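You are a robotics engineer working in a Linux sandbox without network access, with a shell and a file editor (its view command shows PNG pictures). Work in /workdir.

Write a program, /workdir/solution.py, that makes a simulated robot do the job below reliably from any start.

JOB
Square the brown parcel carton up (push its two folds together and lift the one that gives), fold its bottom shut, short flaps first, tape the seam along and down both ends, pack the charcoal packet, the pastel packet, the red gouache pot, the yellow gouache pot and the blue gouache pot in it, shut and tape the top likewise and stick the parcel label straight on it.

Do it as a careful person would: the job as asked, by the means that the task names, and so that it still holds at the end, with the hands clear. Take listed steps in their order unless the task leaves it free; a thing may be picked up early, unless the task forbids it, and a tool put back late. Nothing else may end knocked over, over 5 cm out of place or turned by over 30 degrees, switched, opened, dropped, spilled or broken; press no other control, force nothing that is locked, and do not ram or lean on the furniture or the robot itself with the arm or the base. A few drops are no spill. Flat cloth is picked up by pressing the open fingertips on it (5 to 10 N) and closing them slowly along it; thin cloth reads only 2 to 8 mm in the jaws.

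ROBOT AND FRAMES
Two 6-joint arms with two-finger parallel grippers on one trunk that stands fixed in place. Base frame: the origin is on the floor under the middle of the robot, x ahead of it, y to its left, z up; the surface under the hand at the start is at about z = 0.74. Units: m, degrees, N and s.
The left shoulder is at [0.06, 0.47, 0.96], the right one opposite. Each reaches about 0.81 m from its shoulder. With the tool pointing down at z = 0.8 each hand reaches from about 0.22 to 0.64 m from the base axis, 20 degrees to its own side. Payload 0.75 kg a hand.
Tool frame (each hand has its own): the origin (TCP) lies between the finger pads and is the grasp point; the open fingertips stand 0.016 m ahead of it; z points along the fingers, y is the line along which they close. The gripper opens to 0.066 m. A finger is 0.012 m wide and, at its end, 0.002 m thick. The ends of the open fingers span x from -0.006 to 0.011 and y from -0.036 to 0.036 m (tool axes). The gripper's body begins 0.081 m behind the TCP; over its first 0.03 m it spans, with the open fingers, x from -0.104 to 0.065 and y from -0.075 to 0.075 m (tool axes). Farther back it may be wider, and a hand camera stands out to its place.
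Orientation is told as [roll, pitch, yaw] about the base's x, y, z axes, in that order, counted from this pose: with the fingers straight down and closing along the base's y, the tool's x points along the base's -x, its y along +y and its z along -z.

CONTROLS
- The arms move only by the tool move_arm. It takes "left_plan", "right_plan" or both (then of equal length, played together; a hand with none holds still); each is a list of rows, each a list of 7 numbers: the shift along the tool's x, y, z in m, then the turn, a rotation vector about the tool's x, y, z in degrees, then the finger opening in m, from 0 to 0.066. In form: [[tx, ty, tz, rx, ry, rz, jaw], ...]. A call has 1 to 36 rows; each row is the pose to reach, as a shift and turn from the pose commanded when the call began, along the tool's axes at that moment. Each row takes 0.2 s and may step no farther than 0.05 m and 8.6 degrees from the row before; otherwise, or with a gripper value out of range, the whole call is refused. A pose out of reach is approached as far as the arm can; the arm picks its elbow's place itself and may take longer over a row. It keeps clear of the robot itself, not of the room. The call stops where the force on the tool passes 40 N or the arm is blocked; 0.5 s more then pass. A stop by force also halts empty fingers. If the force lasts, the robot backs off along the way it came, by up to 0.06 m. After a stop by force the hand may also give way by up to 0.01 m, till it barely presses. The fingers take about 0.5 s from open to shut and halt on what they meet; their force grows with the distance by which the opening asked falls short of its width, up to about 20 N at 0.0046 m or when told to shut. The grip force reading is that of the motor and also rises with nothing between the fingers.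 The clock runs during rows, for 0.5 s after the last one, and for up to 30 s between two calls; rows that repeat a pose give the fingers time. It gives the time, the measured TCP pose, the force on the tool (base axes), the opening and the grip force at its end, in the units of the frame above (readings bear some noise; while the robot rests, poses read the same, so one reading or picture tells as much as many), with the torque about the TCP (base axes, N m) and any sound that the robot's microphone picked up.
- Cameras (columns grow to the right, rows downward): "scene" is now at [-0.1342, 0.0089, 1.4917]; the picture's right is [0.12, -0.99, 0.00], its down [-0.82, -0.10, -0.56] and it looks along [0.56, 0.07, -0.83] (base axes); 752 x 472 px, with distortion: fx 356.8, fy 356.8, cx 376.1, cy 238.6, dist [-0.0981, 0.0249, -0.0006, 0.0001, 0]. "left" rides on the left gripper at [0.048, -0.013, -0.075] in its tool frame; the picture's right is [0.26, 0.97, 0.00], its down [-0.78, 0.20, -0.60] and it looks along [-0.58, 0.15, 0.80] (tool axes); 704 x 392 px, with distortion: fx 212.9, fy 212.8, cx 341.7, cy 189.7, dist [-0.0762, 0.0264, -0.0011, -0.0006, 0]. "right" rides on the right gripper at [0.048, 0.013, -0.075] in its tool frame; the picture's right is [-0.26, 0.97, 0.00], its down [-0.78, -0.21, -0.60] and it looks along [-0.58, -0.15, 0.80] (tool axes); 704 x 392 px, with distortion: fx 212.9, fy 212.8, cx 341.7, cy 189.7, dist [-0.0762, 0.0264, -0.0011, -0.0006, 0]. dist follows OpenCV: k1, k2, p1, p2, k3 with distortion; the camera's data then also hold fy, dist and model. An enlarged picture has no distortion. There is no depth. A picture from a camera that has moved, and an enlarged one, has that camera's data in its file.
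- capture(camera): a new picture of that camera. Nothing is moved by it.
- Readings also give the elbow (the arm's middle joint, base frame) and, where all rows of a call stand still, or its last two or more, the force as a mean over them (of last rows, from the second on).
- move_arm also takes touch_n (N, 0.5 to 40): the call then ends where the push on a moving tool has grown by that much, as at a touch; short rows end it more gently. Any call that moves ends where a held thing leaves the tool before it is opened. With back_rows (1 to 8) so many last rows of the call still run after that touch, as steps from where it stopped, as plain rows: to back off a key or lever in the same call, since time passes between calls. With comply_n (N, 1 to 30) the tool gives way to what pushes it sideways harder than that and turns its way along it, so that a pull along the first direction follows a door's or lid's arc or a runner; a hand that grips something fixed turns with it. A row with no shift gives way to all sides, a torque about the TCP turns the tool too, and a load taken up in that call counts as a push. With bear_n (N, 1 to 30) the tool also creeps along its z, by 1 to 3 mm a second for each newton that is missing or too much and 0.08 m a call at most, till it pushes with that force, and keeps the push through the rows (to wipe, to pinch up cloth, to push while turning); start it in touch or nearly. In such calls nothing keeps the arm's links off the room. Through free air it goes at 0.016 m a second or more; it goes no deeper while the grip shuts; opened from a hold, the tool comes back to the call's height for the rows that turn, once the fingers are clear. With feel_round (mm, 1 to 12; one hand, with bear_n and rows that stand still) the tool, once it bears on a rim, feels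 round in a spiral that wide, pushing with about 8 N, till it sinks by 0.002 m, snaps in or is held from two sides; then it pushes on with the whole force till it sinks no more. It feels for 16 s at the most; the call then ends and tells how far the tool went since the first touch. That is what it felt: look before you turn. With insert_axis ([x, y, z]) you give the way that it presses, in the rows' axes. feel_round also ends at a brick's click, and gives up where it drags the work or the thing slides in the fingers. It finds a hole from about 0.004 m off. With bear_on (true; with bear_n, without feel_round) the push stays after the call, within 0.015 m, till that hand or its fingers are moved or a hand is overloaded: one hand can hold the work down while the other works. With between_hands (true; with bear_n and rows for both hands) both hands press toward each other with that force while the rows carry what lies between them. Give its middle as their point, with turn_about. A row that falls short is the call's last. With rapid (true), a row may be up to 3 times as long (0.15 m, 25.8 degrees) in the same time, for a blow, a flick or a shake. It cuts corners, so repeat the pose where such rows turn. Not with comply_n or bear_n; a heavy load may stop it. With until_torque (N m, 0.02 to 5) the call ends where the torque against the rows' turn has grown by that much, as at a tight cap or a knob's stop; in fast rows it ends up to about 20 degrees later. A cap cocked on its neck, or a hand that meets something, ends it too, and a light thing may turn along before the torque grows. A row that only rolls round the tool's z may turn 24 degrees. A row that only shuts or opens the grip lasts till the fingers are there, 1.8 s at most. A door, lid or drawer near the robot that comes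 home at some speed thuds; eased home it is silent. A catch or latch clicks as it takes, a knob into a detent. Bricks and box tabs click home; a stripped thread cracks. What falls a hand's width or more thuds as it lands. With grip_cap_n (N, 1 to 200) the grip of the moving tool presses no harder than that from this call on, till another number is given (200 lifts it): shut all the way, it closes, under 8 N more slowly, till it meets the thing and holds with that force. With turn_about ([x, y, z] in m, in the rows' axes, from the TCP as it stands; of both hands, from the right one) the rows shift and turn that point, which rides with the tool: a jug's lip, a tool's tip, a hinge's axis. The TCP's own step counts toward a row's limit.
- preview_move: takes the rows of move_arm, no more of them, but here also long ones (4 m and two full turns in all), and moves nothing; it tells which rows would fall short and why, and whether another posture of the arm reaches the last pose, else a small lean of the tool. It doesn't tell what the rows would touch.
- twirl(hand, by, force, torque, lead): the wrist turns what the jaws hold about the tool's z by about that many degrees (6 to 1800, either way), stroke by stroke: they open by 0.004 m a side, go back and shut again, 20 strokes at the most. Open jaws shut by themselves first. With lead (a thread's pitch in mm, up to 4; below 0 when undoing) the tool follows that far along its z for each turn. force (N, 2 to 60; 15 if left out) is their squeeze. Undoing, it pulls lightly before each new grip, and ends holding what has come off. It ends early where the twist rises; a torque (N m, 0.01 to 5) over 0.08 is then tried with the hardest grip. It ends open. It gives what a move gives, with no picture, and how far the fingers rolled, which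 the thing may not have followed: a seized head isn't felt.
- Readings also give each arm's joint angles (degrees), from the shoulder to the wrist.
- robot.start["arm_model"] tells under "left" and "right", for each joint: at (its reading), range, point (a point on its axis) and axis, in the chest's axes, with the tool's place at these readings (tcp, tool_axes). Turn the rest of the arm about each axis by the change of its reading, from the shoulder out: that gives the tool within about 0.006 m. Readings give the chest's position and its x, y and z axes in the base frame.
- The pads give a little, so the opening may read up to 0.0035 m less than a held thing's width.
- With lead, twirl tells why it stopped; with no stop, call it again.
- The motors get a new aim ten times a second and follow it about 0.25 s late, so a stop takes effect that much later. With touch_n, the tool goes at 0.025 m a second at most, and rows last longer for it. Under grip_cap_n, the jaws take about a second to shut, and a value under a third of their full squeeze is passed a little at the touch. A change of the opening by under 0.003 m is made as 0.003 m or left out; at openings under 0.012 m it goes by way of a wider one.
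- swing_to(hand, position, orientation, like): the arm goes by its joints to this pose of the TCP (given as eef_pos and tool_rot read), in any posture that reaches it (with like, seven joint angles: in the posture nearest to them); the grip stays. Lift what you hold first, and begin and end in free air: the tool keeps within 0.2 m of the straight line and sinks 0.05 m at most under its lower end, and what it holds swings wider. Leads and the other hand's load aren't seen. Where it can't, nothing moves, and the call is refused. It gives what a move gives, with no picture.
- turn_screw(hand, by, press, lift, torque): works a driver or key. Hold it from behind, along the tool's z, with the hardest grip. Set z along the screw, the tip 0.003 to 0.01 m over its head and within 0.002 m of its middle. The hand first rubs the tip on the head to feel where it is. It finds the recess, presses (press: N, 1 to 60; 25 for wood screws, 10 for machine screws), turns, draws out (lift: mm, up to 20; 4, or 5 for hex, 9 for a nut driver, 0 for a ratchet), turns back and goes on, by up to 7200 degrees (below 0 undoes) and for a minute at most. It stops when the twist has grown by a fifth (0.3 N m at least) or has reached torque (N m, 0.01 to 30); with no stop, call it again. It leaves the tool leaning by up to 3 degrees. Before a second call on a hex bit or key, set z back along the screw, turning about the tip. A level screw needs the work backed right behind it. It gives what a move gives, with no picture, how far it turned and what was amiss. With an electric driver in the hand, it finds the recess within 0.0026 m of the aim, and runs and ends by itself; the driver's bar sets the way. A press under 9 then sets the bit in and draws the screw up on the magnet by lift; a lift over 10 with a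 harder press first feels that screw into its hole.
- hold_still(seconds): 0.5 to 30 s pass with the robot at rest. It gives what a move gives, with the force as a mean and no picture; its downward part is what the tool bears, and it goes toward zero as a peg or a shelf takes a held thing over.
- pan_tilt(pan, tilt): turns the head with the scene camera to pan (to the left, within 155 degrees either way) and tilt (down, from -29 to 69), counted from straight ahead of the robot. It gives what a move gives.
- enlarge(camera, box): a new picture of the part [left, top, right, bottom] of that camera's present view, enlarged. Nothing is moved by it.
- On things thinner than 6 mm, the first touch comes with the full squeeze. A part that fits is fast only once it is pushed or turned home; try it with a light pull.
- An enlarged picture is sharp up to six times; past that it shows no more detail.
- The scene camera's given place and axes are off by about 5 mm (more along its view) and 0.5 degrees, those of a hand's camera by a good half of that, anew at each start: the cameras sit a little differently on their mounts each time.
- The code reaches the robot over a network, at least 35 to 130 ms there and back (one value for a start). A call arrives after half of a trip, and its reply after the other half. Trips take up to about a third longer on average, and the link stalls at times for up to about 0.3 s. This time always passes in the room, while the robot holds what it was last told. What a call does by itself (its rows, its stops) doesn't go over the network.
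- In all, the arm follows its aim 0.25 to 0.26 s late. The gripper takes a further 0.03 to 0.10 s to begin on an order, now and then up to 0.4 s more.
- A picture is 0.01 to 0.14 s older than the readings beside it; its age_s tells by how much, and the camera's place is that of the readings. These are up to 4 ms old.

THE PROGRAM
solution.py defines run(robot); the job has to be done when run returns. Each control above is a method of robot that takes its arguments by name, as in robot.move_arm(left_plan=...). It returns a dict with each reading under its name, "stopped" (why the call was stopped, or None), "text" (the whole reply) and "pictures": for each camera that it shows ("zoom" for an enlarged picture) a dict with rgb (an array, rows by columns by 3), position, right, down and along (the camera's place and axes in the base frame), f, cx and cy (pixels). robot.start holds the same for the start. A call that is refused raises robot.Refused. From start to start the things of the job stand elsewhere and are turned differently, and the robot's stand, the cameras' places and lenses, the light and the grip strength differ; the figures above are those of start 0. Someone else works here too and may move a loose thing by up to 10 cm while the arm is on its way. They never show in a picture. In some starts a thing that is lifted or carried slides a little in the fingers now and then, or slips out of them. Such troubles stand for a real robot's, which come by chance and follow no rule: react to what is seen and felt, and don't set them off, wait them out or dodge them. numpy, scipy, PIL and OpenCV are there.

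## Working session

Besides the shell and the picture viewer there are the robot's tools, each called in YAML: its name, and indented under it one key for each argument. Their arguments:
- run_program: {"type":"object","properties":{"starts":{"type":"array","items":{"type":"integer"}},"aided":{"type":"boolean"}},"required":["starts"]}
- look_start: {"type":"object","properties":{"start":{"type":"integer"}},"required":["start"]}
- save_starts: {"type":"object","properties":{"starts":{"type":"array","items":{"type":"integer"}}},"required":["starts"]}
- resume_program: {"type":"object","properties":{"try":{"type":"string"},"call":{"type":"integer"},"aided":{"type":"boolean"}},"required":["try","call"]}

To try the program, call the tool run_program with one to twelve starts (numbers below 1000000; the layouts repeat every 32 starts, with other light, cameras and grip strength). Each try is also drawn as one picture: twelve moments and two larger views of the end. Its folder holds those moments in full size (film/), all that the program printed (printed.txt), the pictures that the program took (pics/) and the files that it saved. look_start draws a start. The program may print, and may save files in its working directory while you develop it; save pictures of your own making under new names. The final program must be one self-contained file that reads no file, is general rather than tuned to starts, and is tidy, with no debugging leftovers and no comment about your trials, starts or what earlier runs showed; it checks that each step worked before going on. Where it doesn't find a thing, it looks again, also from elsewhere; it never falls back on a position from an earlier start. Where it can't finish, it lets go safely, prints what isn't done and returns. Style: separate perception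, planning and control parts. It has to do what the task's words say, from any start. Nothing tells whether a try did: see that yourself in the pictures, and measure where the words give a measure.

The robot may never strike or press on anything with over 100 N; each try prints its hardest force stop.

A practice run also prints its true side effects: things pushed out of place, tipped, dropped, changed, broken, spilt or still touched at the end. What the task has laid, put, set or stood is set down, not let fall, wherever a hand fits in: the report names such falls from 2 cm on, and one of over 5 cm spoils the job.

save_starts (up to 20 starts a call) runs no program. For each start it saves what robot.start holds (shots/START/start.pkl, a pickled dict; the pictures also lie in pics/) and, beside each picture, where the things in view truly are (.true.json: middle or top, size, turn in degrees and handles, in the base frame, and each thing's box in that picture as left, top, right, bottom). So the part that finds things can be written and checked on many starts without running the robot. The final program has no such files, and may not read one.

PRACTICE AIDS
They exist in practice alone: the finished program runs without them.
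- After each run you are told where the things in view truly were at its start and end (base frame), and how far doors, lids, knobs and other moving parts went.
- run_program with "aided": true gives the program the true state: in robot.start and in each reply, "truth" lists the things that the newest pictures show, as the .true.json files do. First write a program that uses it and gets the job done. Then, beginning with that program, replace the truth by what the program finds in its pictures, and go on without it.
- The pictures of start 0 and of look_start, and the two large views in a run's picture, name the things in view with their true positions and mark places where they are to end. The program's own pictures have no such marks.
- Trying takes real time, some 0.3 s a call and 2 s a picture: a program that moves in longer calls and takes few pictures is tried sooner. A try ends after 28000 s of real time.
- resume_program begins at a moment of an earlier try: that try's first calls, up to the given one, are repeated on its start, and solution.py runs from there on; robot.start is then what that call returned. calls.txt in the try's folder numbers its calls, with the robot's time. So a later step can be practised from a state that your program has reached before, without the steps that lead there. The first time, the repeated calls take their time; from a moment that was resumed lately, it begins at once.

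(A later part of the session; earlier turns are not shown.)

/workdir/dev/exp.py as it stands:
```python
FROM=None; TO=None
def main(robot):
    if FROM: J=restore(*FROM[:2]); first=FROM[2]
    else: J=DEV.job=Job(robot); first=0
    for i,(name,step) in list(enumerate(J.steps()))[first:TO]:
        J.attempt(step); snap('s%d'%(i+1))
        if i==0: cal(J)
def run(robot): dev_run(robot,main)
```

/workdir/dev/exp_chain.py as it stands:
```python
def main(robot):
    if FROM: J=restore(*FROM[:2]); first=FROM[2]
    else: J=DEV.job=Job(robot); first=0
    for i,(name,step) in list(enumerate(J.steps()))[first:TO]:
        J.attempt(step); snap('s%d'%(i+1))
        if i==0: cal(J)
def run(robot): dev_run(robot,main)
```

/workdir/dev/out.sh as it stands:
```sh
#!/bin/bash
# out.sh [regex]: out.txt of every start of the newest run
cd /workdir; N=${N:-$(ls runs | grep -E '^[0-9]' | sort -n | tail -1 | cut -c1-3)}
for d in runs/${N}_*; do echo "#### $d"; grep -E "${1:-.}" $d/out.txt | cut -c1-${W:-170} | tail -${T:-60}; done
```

```bash
cd /workdir; cat dev/src/c_view.py
```

```text
# ======================================================================================
# Perception: pictures and shapes in them
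# ======================================================================================

def ramp(values, low, high):
    """-1 below the low value, 1 above the high one."""
    return np.clip((values - low) / (high - low) * 2 - 1, -1, 1)


def all_of(*scores):
    return np.minimum.reduce(scores)


class View:
    """An undistorted picture. Its hues count from that of the table, which takes out the colour cast."""

    def __init__(self, picture, mount=np.eye(4), table_hue=(0.0, 0.0)):
        axes = np.column_stack([picture["right"], picture["down"], picture["along"]])
        self.told = pose(picture["position"], axes)
        self.camera = self.told @ mount
        self.focal, self.centre = picture["f"], np.array([picture["cx"], picture["cy"]])
        self.rgb = cv2.GaussianBlur(picture["rgb"].astype(np.float32), (0, 0), 0.8)
        logs = np.log(self.rgb + 4)
        self.light = logs.mean(axis=2)
        self.red = logs[..., 0] - logs[..., 1] - np.float32(table_hue[0])
        self.yellow = logs[..., 1] - logs[..., 2] - np.float32(table_hue[1])
        self.seen = np.ones(self.light.shape, bool)

    def hide(self, solids):
        """Sets aside what these dark solids may cover."""
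        coloured = (np.maximum.reduce([brown(self), red(self), orange(self)]) > 0.5) | (
            (table_green(self) > 0.5) & (self.light > table_light(self) - 0.3))
        self.seen &= (self.mask(solids) == 0) | coloured

    def only_seen(self, evidence):
        return (evidence * self.seen).astype(np.float32)

    def project(self, points):
        local = place(invert(self.camera), points)
        return self.centre + self.focal * local[..., :2] / local[..., 2:]

    def on_level(self, pixels, height):
        """Where the rays through pixels meet a level plane."""
        flat = (np.asarray(pixels, float) - self.centre) / self.focal
        rays = np.concatenate([flat, np.ones_like(flat[..., :1])], axis=-1) @ self.camera[:3, :3].T
        return self.camera[:3, 3] + rays * (height - self.camera[2, 3]) / rays[..., 2:]

    def scale(self, point):
        """Pixels per metre at a point."""
        return self.focal / place(invert(self.camera), point)[2]

    def mask(self, solids):
        """The pixels covered by convex solids, each given by its corners."""
        mask = np.zeros(self.light.shape, np.uint8)
        for corners in solids:
            pixels = np.clip(self.project(corners), -4000, 4000)
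            cv2.fillConvexPoly(mask, cv2.convexHull(np.round(pixels * 16).astype(np.int32)), 1, cv2.LINE_8, 4)
        return mask

    def sample(self, image, points):
        pixels = self.project(points)
        return map_coordinates(image, [pixels[..., 1], pixels[..., 0]], order=1, cval=0.0)


def grey(view):
    return all_of(ramp(-view.yellow, 0.04, 0.12), ramp(-np.abs(view.red - 0.08), -0.26, -0.16),
                  ramp(view.yellow, -0.55, -0.42))


def table_green(view):
    return all_of(ramp(-view.red, -0.14, -0.04), ramp(view.red, -0.26, -0.16), ramp(view.yellow, -0.26, -0.16))


def brown(view):
    return all_of(ramp(view.red, 0.11, 0.21), ramp(view.yellow - view.red, -0.48, -0.36),
                  ramp(-view.yellow, -0.46, -0.36), ramp(view.yellow, -0.12, -0.02))


def card(view):
    """Brown, or greyer where the table's light falls on it. The orange of tape speaks neither for nor against it."""
    greyer = all_of(ramp(view.red - 0.3 * view.yellow, 0.05, 0.11), ramp(view.yellow - view.red, -0.48, -0.36),
                    ramp(-view.yellow, -0.46, -0.36), ramp(view.yellow, -0.1, -0.02))
    return np.maximum.reduce([brown(view), greyer, np.minimum(orange(view), 0)])


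def red(view):
    return all_of(ramp(view.red - view.yellow, 0.36, 0.52), ramp(view.red, 0.3, 0.4))


def orange(view):
    return all_of(ramp(view.red + view.yellow, 0.75, 0.95), ramp(view.yellow, 0.2, 0.3))


def yellow(view):
    return all_of(ramp(view.yellow, 0.2, 0.3), ramp(view.yellow - view.red, -0.06, 0.06))


def blue(view):
    return ramp(-view.yellow, 0.36, 0.5)


def green(view):
    return all_of(ramp(0.5 * np.maximum(view.yellow, 0) - view.red, 0.14, 0.26), ramp(-view.red, -0.06, 0.02))


def table_light(view):
    bare = (table_green(view) > 0) & view.seen
    return float(np.median(view.light[bare] if bare.sum() > 500 else view.light))


def black(view):
    """Dark or neutral, as a black thing with a white label is."""
    dark = all_of(ramp(table_light(view) - view.light, 0.6, 1.0), ramp(-np.hypot(view.red, view.yellow), -0.42, -0.3))
    return np.maximum(grey(view), dark)


def white(view):
    """Bright paper, with the print on it filled in."""
    light = cv2.morphologyEx(view.light, cv2.MORPH_CLOSE, np.ones((9, 9), np.uint8))
    return all_of(ramp(light - table_light(view), 0.05, 0.45), ramp(-cv2.medianBlur(view.yellow, 5), -0.02, 0.06))


def paper(view, sheet):
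    """What has the colour that the picture shows amid a sheet with the given corners."""
    light = cv2.morphologyEx(view.light, cv2.MORPH_CLOSE, np.ones((9, 9), np.uint8))
    middle = view.mask([(sheet + sheet.mean(axis=0)) / 2]) > 0
    channels = (cv2.medianBlur(view.red, 5), cv2.medianBlur(view.yellow, 5), 0.25 * light)
    return ramp(-np.linalg.norm([channel - np.median(channel[middle]) for channel in channels], axis=0), -0.16, -0.07)


def among_goods(colour):
    """Evidence for a coloured thing. Wood speaks against it, the table and other colours a little, print not at all."""
    def evidence(view):
        others = np.maximum.reduce([other(view) for other in (red, yellow, blue, green, table_green)])
        against = np.maximum(np.minimum(brown(view), -grey(view)), 0.4 * np.minimum(others, -grey(view)))
        own = colour(view)
        return np.where(own > 0, own, -np.maximum(against, 0))

    return evidence


def taken_in(view, evidence, solids):
    return cv2.sumElems(cv2.multiply(evidence, view.mask(solids), dtype=cv2.CV_32F))[0]


def refine(view, evidence, solids_at, start, steps):
    """The parameters for which a model's outline takes in the most evidence."""
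    def cost(change):
        return -taken_in(view, evidence, solids_at(start + change * steps))

    start, steps = np.asarray(start, float), np.asarray(steps, float)
    change = np.zeros(len(start))
    for size in (1.0, 0.4):
        simplex = change + size * np.vstack([np.zeros(len(start)), np.eye(len(start))])
        change = minimize(cost, change, method="Nelder-Mead",
                          options={"initial_simplex": simplex, "xatol": 0.03, "fatol": np.inf}).x
    return start + change * steps


def agreement(view, evidence, solids):
    """The share of a model that is in view, and the shares of that part which speak for and against it."""
    mask = view.mask(solids) > 0
    area = max(cv2.contourArea(cv2.convexHull(view.project(corners).astype(np.float32))) for corners in solids)
    shown = evidence[mask & view.seen]
    count = max(len(shown), 1)
    return count / max(mask.sum(), area, 1), (shown > 0.2).sum() / count, (shown < -0.2).sum() / count


def search(view, evidence, solids, height, centre, reach, yaws, cell=0.004):
    """The x, y and yaw at which the plan of the solids best matches the evidence on a level plane."""
    half = int(max(np.linalg.norm(corners[:, :2], axis=1).max() for corners in solids) / cell) + 4
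    count = int(reach / cell)
    steps = np.arange(-count - half, count + half + 1) * cell
    grid = np.stack(np.broadcast_arrays(centre[0] + steps, centre[1] + steps[:, None], height), axis=-1)
    plan = np.where(np.abs(grid[..., 1]) < TABLE_HALF_WIDTH, view.sample(evidence, grid), -0.5).astype(np.float32)
    found = []
    for yaw in yaws:
        inside = np.zeros((2 * half + 1,) * 2, np.float32)
        for corners in solids:
            cells = np.round((corners @ turn(Z, yaw).T)[:, :2] / cell + half).astype(np.int32)
            cv2.fillConvexPoly(inside, cv2.convexHull(cells), 1)
        ring = cv2.dilate(inside, np.ones((7, 7), np.uint8)) - inside
        scores = cv2.matchTemplate(plan, inside - 0.5 * ring, cv2.TM_CCORR)
        _, best, _, (column, row) = cv2.minMaxLoc(scores)
        found.append((best, centre[0] + (column - count) * cell, centre[1] + (row - count) * cell, yaw))
    return np.array(max(found)[1:])


@dataclass(frozen=True, eq=False)
class Thing:
    """Something that lies on a level surface: its convex solids, with the origin at its foot."""
    name: str
    solids: tuple
    colour: object
    foot: float
    yaws: range

    @property
    def size(self):
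        return np.ptp(np.vstack(self.solids), axis=0)

    def at(self, frame):
        return [place(frame, corners) for corners in self.solids]


def packet(name, length, height, colour):
    return Thing(name, (block((-length / 2, length / 2), (-0.0225, 0.0225), (0, height)),), colour, BOARD_Z,
                 range(-90, 90, 6))


def pot(name, colour):
    return Thing(name, (drum(0, 0, 0.021, (0, 0.036)), drum(0, 0, 0.019, (0.036, 0.052))), among_goods(colour), BOARD_Z,
                 range(1))


def wedge(half_length, half_width):
    """A part of the flat carton, which stands a little off the table toward its right fold."""
    across = (-half_width, half_width)
    return np.vstack([block((-half_length,), across, (0.0, 0.008)), block((half_length,), across, (0.006, 0.014)),
                      block((WIDTH - FLAT_HALF,), across, (0.0, 0.014))])


GOODS = (packet("charcoal packet", 0.14, 0.024, black), packet("pastel packet", 0.085, 0.022, among_goods(green)),
         pot("red gouache pot", red), pot("yellow gouache pot", yellow), pot("blue gouache pot", blue))
FLAT_CARTON = Thing("carton", (wedge(FLAT_HALF + 0.002, WALL / 2), wedge(FLAT_HALF - 0.003, WALL / 2 + FLAP)),
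                    brown, TABLE_Z, range(-180, 0, 4))
GUN = Thing("tape gun", (block((-0.153, -0.033), (-0.0255, -0.0055), (0.014, 0.044)), drum(0.036, 0.0085, 0.037, (0.054,))),
            red, TABLE_Z, range(-180, 180, 5))
LABEL = Thing("label", (block((-LABEL_LENGTH / 2, LABEL_LENGTH / 2), (-LABEL_WIDTH / 2, LABEL_WIDTH / 2), (0,)),),
              white, TABLE_Z + LABEL_Z, range(-90, 90, 5))


GUN_COLOURED = (GUN.solids[0], drum(*GUN_ROLL[:2], ROLL_RADIUS, (0.006, 0.054)),
                np.vstack([drum(*GUN_ROLLER[:2], ROLLER_RADIUS + 0.001, (0.006, 0.054)), block((0.075,), (0.045,), (0.006, 0.054))]))


def gun_grip(hang=GUN_HANG, slide=GUN_SLIDE):
    """The hand's pose in the gun's frame, with the gun swung down in the jaws."""
    return pose(GUN_HOLD + [slide, 0.0, GUN_Z - 0.004], turn(Y, -hang) @ rolled(DOWN, 180))


def label_grip(across=0.0, skew=0.0):
    """The hand's pose in the frame of the label's held end; the fingers come aslant from the right."""
    axes = tool_axes(turn(Z, 45) @ X, Z)
    return level(0.0, across, 0.0, skew) @ pose(-axes @ FINGERTIP, axes)


def hanging_label(tool, error, across, skew):
    """Corners of the label in a hand, whose place is in error by so much toward the label's free end."""
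    sheet = block((LABEL_FREE - LABEL_LENGTH, LABEL_FREE), (-LABEL_WIDTH / 2, LABEL_WIDTH / 2), (0.0,))
    return place(tool @ invert(label_grip(across, skew)), sheet @ turn(Y, LABEL_DROOP).T + error * turn(Y, -LABEL_BEND) @ X)


def rim_share(view, score, solids):
    """The share of the pixels just outside a model that have a positive score."""
    mask = view.mask(solids)
    rim = (cv2.dilate(mask, np.ones((15, 15), np.uint8)) > cv2.dilate(mask, np.ones((5, 5), np.uint8))) & view.seen
    return (score[rim] > 0.2).sum() / max(rim.sum(), 1)


def locate(view, thing, near, reach):
    """The frame of a thing near a place, or None if the picture does not show it."""
    evidence = view.only_seen(thing.colour(view))
    top = thing.foot + np.vstack(thing.solids)[:, 2].max()
    found = search(view, evidence, thing.solids, top - 0.3 * thing.size[2], near, reach, thing.yaws)
    for foot in (thing.foot, TABLE_Z):
        found = refine(view, evidence, lambda guess: thing.at(level(*guess[:2], foot, guess[2])),
                       found, [0.006, 0.006, 4.0 * (len(thing.yaws) > 1)])
        frame = level(*found[:2], foot, found[2])
        if foot != BOARD_Z or rim_share(view, table_green(view), thing.at(frame)) < 0.8:
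            break
    shown, for_it, against_it = agreement(view, evidence, thing.at(frame))
    stands_out = rim_share(view, evidence, thing.at(frame)) < 0.55
    return frame if stands_out and shown > 0.45 and for_it > 0.42 and against_it < 0.25 else None


def fit_carton(view, evidence, model, start, bends):
    """The model that best fits a carton that may have been moved; its parameters are x, y, yaw and some angles."""
    changes = block(np.linspace(-0.09, 0.09, 7), np.linspace(-0.09, 0.09, 7), (-15, 0, 15))
    found = max(start + np.pad(changes, ((0, 0), (0, len(bends)))),
                key=lambda guess: taken_in(view, evidence, model(guess).solids()))
    for steps in ([0.02, 0.02, 8, *np.multiply(bends, 0.3)], [0.006, 0.006, 2, *bends]):
        found = refine(view, evidence, lambda guess: model(guess).solids(), found, steps)
    return model(found)


@dataclass(frozen=True)
class Tube:
    """The carton lying on a long wall, with its walls at an angle to each other and its far flaps shut or straight."""
    x: float
    y: float
    yaw: float
    angle: float
    shut: bool = False

    @classmethod
    def of(cls, flat, angle):
        """The flat carton, opened to an angle."""
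        return cls(*place(flat, (cos_sin(angle)[0] - 1) * WIDTH / 2 * X)[:2], yaw_of(flat), angle)

    @property
    def frame(self):
        height = TABLE_Z + CARD + cos_sin(self.angle)[1] * WIDTH / 2
        return pose([self.x, self.y, height], turn(Z, self.yaw) @ turn(X, 90))

    @property
    def flat(self):
        """The frame that it has when it is pressed flat."""
        return level(self.x, self.y, TABLE_Z, self.yaw) @ pose((1 - cos_sin(self.angle)[0]) * WIDTH / 2 * X)

    def solids(self):
        cos, sin = cos_sin(self.angle)
        corners = block((-END + 0.001, END - 0.001), (-1, 1), (-LID if self.shut else -WALL / 2 - FLAP, WALL / 2 + FLAP))
        corners[:, :2] = corners[:, :1] * [1, 0] + corners[:, 1:2] * [cos * WIDTH / 2, sin * WIDTH / 2 + CARD]
        return [place(self.frame, corners)]

    def fitted(self, view, evidence):
        return fit_carton(view, evidence, lambda guess: Tube(*guess, self.shut), [self.x, self.y, self.yaw, self.angle],
                          [0 if self.shut else 8])


@dataclass(frozen=True)
class Carton:
    """The standing carton, and by how much its upper flaps are folded in."""
    frame: np.ndarray
    short: tuple = (0.0, 0.0)
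    long: tuple = (0.0, 0.0)

    def solids(self):
        solids = [block((-END, END), (-SIDE, SIDE), (TABLE_Z - self.frame[2, 3], LONG_HINGE))]
        for angles, axis, reach, half, height in ((self.short, X, END, SIDE - 0.006, SHORT_HINGE),
< truncated lines 334-337 >
... - sin * side * axis, np.cross(Z, axis), sin * Z + cos * side * axis])
                hinge = side * (reach - CARD / 2) * axis + height * Z
                solids.append(place(pose(hinge, axes), block((0, FLAP), (-half, half), (-CARD / 2, CARD / 2))))
        return [place(self.frame, corners) for corners in solids]

    def sprung(self):
        """The states that it may be in once its folded long flaps are let go."""
        return [replace(self, long=(angle, angle)) for angle in (0, 45, 90)]

    def fitted(self, view, evidence):
        def carton(guess):
            return Carton(level(*guess[:2], self.frame[2, 3], guess[2]), self.short, tuple(guess[3:]))

        return fit_carton(view, evidence, carton, [*self.frame[:2, 3], yaw_of(self.frame), *self.long],
                          [6 * (angle < 80) for angle in self.long])


def taped(view, carton, spot):
    """Whether a spot on the seam's line differs in colour from the card beside it; None if it is not in view."""
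    def colour(across):
        points = place(carton, np.add(spot, across * Y) + block((-0.002, 0, 0.002), (-0.008, 0, 0.008), (0,)))
        seen = view.sample(view.seen.astype(np.float32), points).min() > 0.5
        return np.median([view.sample(hue, points) for hue in (view.red, view.yellow)], axis=1) if seen else None

    on, *beside = map(colour, (0.0, -0.044, 0.044))
    contrasts = [np.linalg.norm(on - bare) for bare in beside if bare is not None and on is not None]
    print('%.2f' % min(contrasts, default=9), end=' ')
    return bool(min(contrasts) > 0.05) if contrasts else None


class Room:
    """How far places on the table are from anything that is not bare table."""
    CELL, CORNER = 0.004, np.array([0.15, -0.6])

    def __init__(self, view, leaving):
        rows, columns = np.indices((160, 300))
        grid = np.dstack([self.CORNER + self.CELL * np.dstack([rows, columns]), np.full(rows.shape, TABLE_Z)])
        gone = cv2.dilate(view.mask(leaving), np.ones((13, 13), np.uint8)) > 0
        taken = view.sample(((table_green(view) < 0) & view.seen & ~gone).astype(float), grid) > 0.5
        taken = cv2.morphologyEx(taken.astype(np.uint8), cv2.MORPH_OPEN, np.ones((3, 3), np.uint8))
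        self.distance = self.CELL * (cv2.distanceTransform(1 - taken, cv2.DIST_L2, 5)
                                     - cv2.distanceTransform(taken, cv2.DIST_L2, 5))

    def around(self, points):
        """The least distance of the points; below zero where they are in something."""
        cells = (points[:, :2] - self.CORNER) / self.CELL
        return map_coordinates(self.distance, cells.T, order=1, mode="nearest").min()


# ======================================================================================
# Perception: the robot itself
# ======================================================================================

DECK = block((0.0, 0.19), (-0.7, 0.7), (0.835,))
HAND_SOLIDS = (block((-0.035, 0.035), (-0.08, 0.08), (-0.19, -0.078)),
               block((-0.108, 0.0), (-0.04, 0.04), (-0.14, -0.078)),
               block((0.0, 0.075), (-0.035, 0.035), (-0.13, -0.06)))
SURVEY_POSTURES = np.array([[37, 41, 75, 25, 69, -149], [53, 34, 61, 61, 83, -159], [33, 34, 112, 94, 92, -144],
                            [58, 40, 67, 47, 68, -79], [31, 33, 90, 65, 61, -9], [52, 36, 83, 86, 26, 45],
                            [40, 19, 115, 78, 39, 58], [48, 24, 77, 21, 83, 19]], float)
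MOUNT_SPREAD = np.array([0.0035, 0.0035, 0.006, 0.4, 0.4, 0.4])
OFFSET_SPREAD = np.array([1.0, 0.8, 0.8, 2.5, 2.5, 2.0])


def finger(side, width, length=0.02, margin=0.0):
    """Corners of the end of a finger, in the tool frame."""
    def section(back):
        half, thickness = 0.0052 + 0.24 * back + margin, min(0.0015 + 0.5 * back, 0.028) + margin
        return block((-half, half), side * (width / 2 + np.array([0.0003 - margin, thickness])), (margin - back,))

    return np.vstack([section(0.0), section(min(length, 0.05)), section(length)]) + FINGERTIP


def robot_solids(hand, joints, width):
    tool, points, _ = chain(hand, joints)
    solids = [place(tool, corners) for corners in HAND_SOLIDS]
    solids += [place(tool, finger(side, width, 0.095, 0.003)) for side in (-1, 1)]
    ends = [points[0], points[2], points[4], backed(tool, 0.15)[:3, 3]]
    cube = block(*[(-0.035, 0.035)] * 3)
    return solids + [np.vstack([first + cube, second + cube]) for first, second in zip(ends, ends[1:])]


def find_fingertips(view, tool, width):
    """Pairs of a point in the tool frame and its pixel, for each fingertip that stands out."""
    darkest, ground = np.percentile(view.rgb[..., 1], [5, 75])
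    dark = np.maximum(ramp((ground - view.rgb[..., 1]) / (ground - darkest + 1), 0.3, 0.7),
                      ramp(-view.yellow, 0.06, 0.2)).astype(np.float32)
    reach, play, rim = (np.array([0.035, 0.004, 0.004]) * view.scale(tool[:3, 3])).astype(int)
    masks = [view.mask([place(tool, finger(side, width))]) for side in (-1, 1)]
    both = masks[0] | masks[1]
    left, top, wide, high = cv2.boundingRect(cv2.dilate(both, np.ones((2 * rim + 1,) * 2, np.uint8)))
    window = np.pad(dark, reach)[top:top + high + 2 * reach, left:left + wide + 2 * reach]
    rows, columns = np.indices(dark.shape)
    scores = []
    for side, mask in zip((-1, 1), masks):
        end, root = view.project(place(tool, FINGERTIP + [[0, side * width / 2, 0], [0, side * width / 2, -0.018]]))
        ahead = (columns - root[0]) * (end - root)[0] + (rows - root[1]) * (end - root)[1] > 0
        ring = cv2.dilate(mask, cv2.getStructuringElement(cv2.MORPH_ELLIPSE, (2 * rim + 1,) * 2)) > both
        template = ((mask.astype(np.float32) - ring) * ahead)[top:top + high, left:left + wide]
        scores.append(cv2.matchTemplate(window, template / (np.abs(template).sum() + 1), cv2.TM_CCORR))
    column, row = cv2.minMaxLoc((scores[0] + scores[1])[play:-play, play:-play])[3]
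    found = []
    for side, score in zip((-1, 1), scores):
        _, best, _, spot = cv2.minMaxLoc(score[row:row + 2 * play + 1, column:column + 2 * play + 1])
        point = FINGERTIP + [0, side * width / 2, -0.004]
        if best > 0.6:
            found.append((point, view.project(place(tool, point)) + np.add(spot, (column, row)) - reach))
    return found


class Calibration:
    """Finds the scene camera's mounting error and the errors of the joint readings from the fingertips."""

    def __init__(self):
        self.sightings, self.touches = [], []
        self.mount, self.offset = self._unpack(np.zeros(18))

    @staticmethod
    def _unpack(values):
        shift, tilt = np.split(values[:6] * MOUNT_SPREAD, 2)
        return (pose(shift, Rotation.from_rotvec(tilt, degrees=True).as_matrix()),
                dict(zip(HANDS, values[6:].reshape(2, 6) * OFFSET_SPREAD)))

    def _misfits(self, values):
        mount, offset = self._unpack(values)
        misfits = []
        for hand, told, point, camera, slope in self.sightings:
            spot = place(invert(camera @ mount) @ corrected(hand, *told, offset[hand]), point)
            misfits += list(spot[:2] - slope * spot[2])
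        for hand, told, corners, height in self.touches:
            misfits.append(place(corrected(hand, *told, offset[hand]), corners)[:, 2].min() - height)
        return np.r_[np.array(misfits) / 0.0008, values]

    def solve(self):
        """Returns the typical misfit that is left."""
        result = least_squares(self._misfits, np.zeros(18), loss="soft_l1")
        self.mount, self.offset = self._unpack(result.x)
        return 0.0008 * np.median(np.abs(result.fun[:-18]))


# ======================================================================================
# Perception: looking
# ======================================================================================

HEAD_TILT = 56


class Eyes:
    """Takes the pictures, and finds things in them."""

    def __init__(self, arms):
        self.arms = arms
        self.calibration = Calibration()
        self.table_hue = (0.0, 0.0)
        self.lens = None

    def turn_head(self, pan):
        self.arms.call("pan_tilt", pan=pan, tilt=HEAD_TILT)
        self.lens = self.arms.call("capture", camera="scene")["pictures"]["scene"]

    def look(self, point, radius):
        """An enlarged picture that shows at least so much on every side of a point."""
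        whole = View(self.lens)
        flat = (whole.project(point) - whole.centre) / whole.focal
        pixel = whole.centre + whole.focal * flat * (1 + self.lens.get("dist", [0])[0] * min(flat @ flat, 1.5))
        size = np.array(whole.light.shape[::-1])
        half = size * min(radius * whole.scale(point) / size[1], 0.5)
        pixel = np.clip(pixel, half, size - half)
        reply = self.arms.call("enlarge", camera="scene", box=np.r_[pixel - half, pixel + half].astype(int).tolist())
        view = View(reply["pictures"]["zoom"], self.calibration.mount, self.table_hue)
        view.hide([DECK] + [corners for hand in HANDS
                            for corners in robot_solids(hand, self.arms.joints(hand), self.arms.width(hand))])
        return view

    def look_from(self, hand):
        """The middle of what a hand's camera sees."""
        picture = self.arms.call("enlarge", camera=hand, box=[140, 80, 560, 314])["pictures"]["zoom"]
        tool, told = self.arms.measured(hand), View(picture).told
        view = View(picture, invert(told) @ tool @ invert(self.arms.told(hand)[0]) @ told, self.table_hue)
        view.seen &= view.mask([place(tool, finger(side, self.arms.width(hand), 0.06, 0.002)) for side in (-1, 1)]) == 0
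        keep('hand', picture, self.arms, mount=invert(told) @ view.camera, hue=self.table_hue)
        return view

    def learn_table_hue(self):
        self.table_hue = (0.0, 0.0)
        view = self.look(np.array([0.65, 0.15, TABLE_Z]), 0.25)
        spots = block(np.linspace(0.55, 0.85, 30), np.linspace(-0.05, 0.4, 30), (TABLE_Z,))
        self.table_hue = tuple(np.median(view.sample(hue, spots)) for hue in (view.red, view.yellow))

    def sight_fingertips(self, hand):
        tool = self.arms.measured(hand)
        view = self.look(tool[:3, 3], 0.08)
        found = find_fingertips(view, tool, self.arms.width(hand))
        self.calibration.sightings += [(hand, self.arms.told(hand), point, view.told, (pixel - view.centre) / view.focal)
                                       for point, pixel in found]
        return len(found)

    def update_calibration(self):
        misfit = self.calibration.solve()
        for hand in HANDS:
            self.arms.set_offset(hand, self.calibration.offset[hand])
        return misfit

    def spot(self, thing, near, reach):
        """One look for a thing within a distance of a place."""
        centre = np.array([near[0], near[1], thing.foot])
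        return locate(self.look(centre, reach + 0.55 * thing.size.max()), thing, near, reach)

    def insist(self, name, attempt):
        """What an attempt to see something gives. Failing a first look it looks wider, then from other places."""
        found = attempt(0.0)
        if found is None:
            for hand in self.arms.free_hands():
                self.arms.park(hand)
            found = attempt(0.1)
        for pan in (25, -25):
            if found is None:
                self.turn_head(pan)
                found = attempt(0.2)
                self.turn_head(0)
        if found is None:
            raise Trouble(f"the {name} is not to be seen")
        return found

    def find(self, thing, near, reach=0.11):
        return self.insist(thing.name, lambda wider: self.spot(thing, near, reach + wider))

    def room(self, leaving):
        """The free room on the table once the given solids have left it."""
        return Room(self.look(np.array([0.42, 0.0, TABLE_Z]), 0.33), leaving)

    def carton(self, *expected, wider=0.0):
        """The carton as it is seen, in the likeliest of the given states, or None if none fits about there."""
        view = self.look(expected[0].frame[:3, 3], 0.3 + wider / 2)
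        evidence = view.only_seen(card(view))
        found = max((state.fitted(view, evidence) for state in expected),
                    key=lambda state: taken_in(view, evidence, state.solids()))
        shown, for_it, _ = agreement(view, np.maximum(evidence, orange(view)), found.solids())
        print('   seen', type(found).__name__, mm(found.frame[:2, 3]), round(yaw_of(found.frame)), np.round(getattr(found, 'angle', None) or found.long), round(shown, 2), round(for_it, 2), '| true', truebox())
        return found if shown > 0.3 and for_it > 0.7 else None

    def find_carton(self, *expected):
        return self.insist("carton", lambda wider: self.carton(*expected, wider=wider))

    def held_gun(self, before, doubt):
        """The hang and slide of the gun in the right hand, sought within a doubt of the earlier ones; None if not seen."""
        tool = self.arms.measured(RIGHT)
        view = self.look(place(tool @ invert(gun_grip()), GUN_ROLL + 0.02 * X), 0.17)
        evidence = view.only_seen(np.maximum(red(view), orange(view)))

        def solids(guess):
            return [place(tool @ invert(gun_grip(*guess)), corners) for corners in GUN_COLOURED]

        found = refine(view, evidence, solids, before, doubt)
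        shown, for_it, _ = agreement(view, evidence, solids(found))
        print('   gun', found[0].round(), mm(found[1]), round(shown, 2), round(for_it, 2), 'roller err', rollererr(tool @ invert(gun_grip(*found))))
        plausible = abs(found[0] - GUN_HANG) < 16 and abs(found[1]) < 0.03
        return found if plausible and shown > 0.5 and for_it > 0.4 else None

    def sheet(self, corners_at):
        """The shifts and the skew with which a label's model fits what is seen, or None if no label is about there."""
        expected = corners_at(np.zeros(3))
        view = self.look(expected.mean(axis=0), 0.1)
        evidence = view.only_seen(paper(view, expected))
        found = refine(view, evidence, lambda guess: [corners_at(guess)], np.zeros(3), [0.006, 0.005, 3])
        shown, for_it, _ = agreement(view, evidence, [corners_at(found)])
        rim = rim_share(view, evidence, [corners_at(found)])
        print('   label', mm(found[:2]), found[2:].round(1), round(shown, 2), round(for_it, 2), round(rim, 2))
        return found if shown > 0.5 and for_it > 0.6 and rim < 0.4 else None

    def held_label(self):
        """The right hand's pose on the label that it holds, or None if it is not seen there."""
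        found = self.sheet(lambda guess: hanging_label(self.arms.measured(RIGHT), *guess))
        return None if found is None else label_grip(*found[1:])

    def stuck_label(self, spot):
        """The frame of the label that lies about on a spot, or None if it is not seen there."""
        found = self.sheet(lambda guess: LABEL.at(spot @ level(*guess[:2], 0.0, guess[2]))[0])
        return None if found is None else spot @ level(*found[:2], 0.0, found[2])
```

```bash
cd /workdir; python3 dev/rep.py 66 5 812 831 2>&1 | cut -c1-200; N=066 W=170 dev/out.sh 'rips|tape [0-9]|TROUBLE' | sed -n '/start5/,/start6/p' | tail -22
```

```text
812 111 7 51 100 | 110 9 55 100 | 123 -9 44 95 b 377 -78 -31 
814 111 5 34 100 | 111 7 37 100 | 123 -9 26 95 b 377 -78 -31 
815 111 5 30 100 | 110 5 30 100 | 122 -12 19 95 b 377 -78 -31 
816 111 5 25 100 | 111 6 25 100 | 125 -13 13 94 b 377 -78 -31 
817 111 5 20 100 | 111 5 21 100 | 125 -13 9 94 b 377 -78 -31 
818 111 5 15 100 | 113 7 16 99 | 127 -8 5 94 b 377 -78 -31 
819 111 5 11 100 | 116 8 14 99 | 129 -9 3 94 b 377 -78 -31 
820 111 5 7 100 | 121 6 9 98 | 132 -9 -1 94 b 377 -78 -31 
821 111 5 3 100 | 121 3 2 98 | 137 -14 -9 93 b 377 -78 -31 
822 111 5 -2 100 | 120 3 -4 98 | 134 -15 -16 93 b 377 -78 -31 
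823 111 5 -7 100 | 120 3 -8 98 | 135 -15 -19 93 b 377 -78 -31 
824 111 5 -12 100 | 120 3 -12 98 | 133 -13 -23 93 b 377 -78 -31 
825 111 5 -17 100 | 120 3 -17 98 | 134 -15 -29 93 b 377 -78 -31 
826 111 5 -22 100 | 120 3 -22 98 | 133 -13 -33 93 b 377 -78 -31 
827 111 5 -26 100 | 120 3 -25 98 | 135 -15 -37 93 b 377 -78 -31 
828 73 9 -28 100 | 103 3 -30 95 | 136 -16 -43 86 b 377 -78 -31 
829 15 19 -30 97 | 65 13 -34 90 | 143 -17 -40 70 b 372 -78 -33 
830 17 20 43 97 | 17 20 43 96 | -4 20 12 100 b 370 -78 -34 
831 17 20 43 97 | 17 20 43 96 | -4 20 12 100 b 370 -78 -34 
0.53 0.50 0.48    tape 3 ###
0.58 0.58 0.60    tape 0 ###
695 109 14 119 > 136 -24 -8 111 e 10 -3 b 376 -77 -31 depth 29 rips 0 aside 0
710 8 -3 97 > -5 -10 11 101 e 0 13 b 376 -77 -31 depth 15 rips 1 aside 0
727 -122 0 85 > -133 -9 0 89 e -4 2 b 376 -77 -31 depth 14 rips 2 aside 0
747 -102 -30 40 > -148 -28 -52 54 e -9 -3 b 376 -77 -31 depth 34 rips 1 aside 0
0.17 0.16 0.03 0.02 0.02 0.01 0.00 0.01 0.01    tape 1 ##.......
0.18 0.17 0.08 0.24 0.17 0.18 0.14 0.17 0.19    tape 2 #########
0.42 0.42 0.40    tape 3 ###
770 101 17 121 > 125 -14 5 113 e 7 6 b 377 -78 -31 depth 38 rips 0 aside 12
786 8 -6 97 > -10 -10 10 103 e 1 12 b 377 -78 -31 depth 18 rips 0 aside 0
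0.19 0.17 0.02 0.02 0.02 0.00 0.00 0.00 0.00    tape 1 ##.......
0.20 0.17 0.08 0.23 0.17 0.18 0.14 0.17 0.19    tape 2 #########
0.42 0.41 0.39    tape 3 ###
809 101 17 121 > 124 -39 6 114 e 9 3 b 377 -78 -31 depth 38 rips 0 aside -12
829 8 -36 97 > 143 -17 -40 70 e 51 -4 b 372 -78 -33 depth 50 rips 0 aside 12
  !! TROUBLE 831 something has slipped out of the jaws
  !! TROUBLE 841 the right hand has no posture for [ 0.31 -0.28  0.86]
  !! TROUBLE 844 the right hand has no posture for [ 0.31 -0.28  0.86]
  !! TROUBLE 847 the right hand has no posture for [ 0.31 -0.28  0.86]
  !! TROUBLE 850 the right hand has no posture for [ 0.31 -0.28  0.86]
#### runs/066_start6
```

```bash
cd /workdir; cat dev/out.sh; cat dev/chain.sh; cat dev/build.py; grep -n "^def \|^class " dev/*.py | grep -i "overlay\|devtools\|z_dev" | head -40; ls dev dev/src
```

```text
#!/bin/bash
# out.sh [regex]: out.txt of every start of the newest run
cd /workdir; N=${N:-$(ls runs | grep -E '^[0-9]' | sort -n | tail -1 | cut -c1-3)}
for d in runs/${N}_*; do echo "#### $d"; grep -E "${1:-.}" $d/out.txt | cut -c1-${W:-170} | tail -${T:-60}; done
#!/bin/bash
# chain.sh FROM TO : builds the dev program that runs steps FROM..TO
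cd /workdir; (echo "FROM=${1:-None}; TO=${2:-None}"; cat dev/exp_chain.py) > dev/exp.py; python3 dev/build.py dev
"""build.py [dev 'python lines for the overlay config']  -> /workdir/solution.py"""
import sys,glob
src=''.join(open(f).read() for f in sorted(glob.glob('/workdir/dev/src/*.py')))
if len(sys.argv)>1:
    src+='\n\n'+open('/workdir/dev/overlay.py').read()+'\n'+open('/workdir/dev/exp.py').read()
open('/workdir/solution.py','w').write(src.rstrip()+'\n')
dev/overlay.py:5:class DEV: n=0; log=[]; snaps={}; truth={}; shots=[]; job=None; dry=False
dev/overlay.py:7:def _dcall(s,name,**kw):
dev/overlay.py:16:def show(arms,tag,hs=HANDS,q=False):
dev/overlay.py:18:def angles(*keys):
dev/overlay.py:20:def keep(tag,pic,arms,**extra):
dev/overlay.py:23:class _P(pickle.Pickler):
dev/overlay.py:29:class _U(pickle.Unpickler):
dev/overlay.py:31:def _dumps(o):
dev/overlay.py:35:def snap(name):
dev/overlay.py:38:def restore(run,name,start="*"):
dev/overlay.py:46:def truebox():
dev/overlay.py:55:def _dlook(s,point,radius,*a,**k):
dev/overlay.py:65:def truegun(like):
dev/overlay.py:70:def rollererr(G):
dev/overlay.py:72:def trueframe(like):
dev/overlay.py:76:def gunrep(J,w):
dev/overlay.py:80:def cal(J): c=J.eyes.calibration; print('cal',len(c.sightings),len(c.touches)//3,mm(c.mount[:3,3]),turn_vector(c.mount[:3,:3]).round(1),c.offset[LEFT].round(1),c.offset[RIGHT].round(1))
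dev/overlay.py:81:def tru(name):
dev/overlay.py:83:def fr(F): return 'None' if F is None else '%s y%.0f'%(mm(F[:3,3]),yaw_of(F))
dev/overlay.py:84:def dev_run(robot,main):
dev/overlay.py:90:def farwall(J):
dev/overlay.py:93:def inhand(J,good,grip):
dev/overlay.py:98:def holdrep(arms):
dev/overlay.py:104:def lab():
dev/overlay.py:106:def pic(J,tag,r=.1):
dev:
__pycache__
a.png
armfit.py
b.png
build.py
c.png
chain.sh
deck.png
design.py
drift.py
dry.py
dry_patch.py
ds.py
ed.py
exp.py
exp_chain.py
exp_flip.py
fit1.py
fit2.py
gunfit.py
last.sh
lay.py
lg.py
lh.py
lib0.py
lib1.py
m0.png
m12.png
m4.png
m8.png
mont.py
ortho.py
out.sh
overlay.py
rep.py
s1.py
src
t1.py
t2.py
t3.py
t4.py
t_card.py
t_clear.py
t_gun.py
t_leaf.py
t_things.py
tile.py
tips.py
tips2.py
truecarton.py

dev/src:
a_base.py
b_control.py
c_view.py
d_plan.py
e_job.py
```

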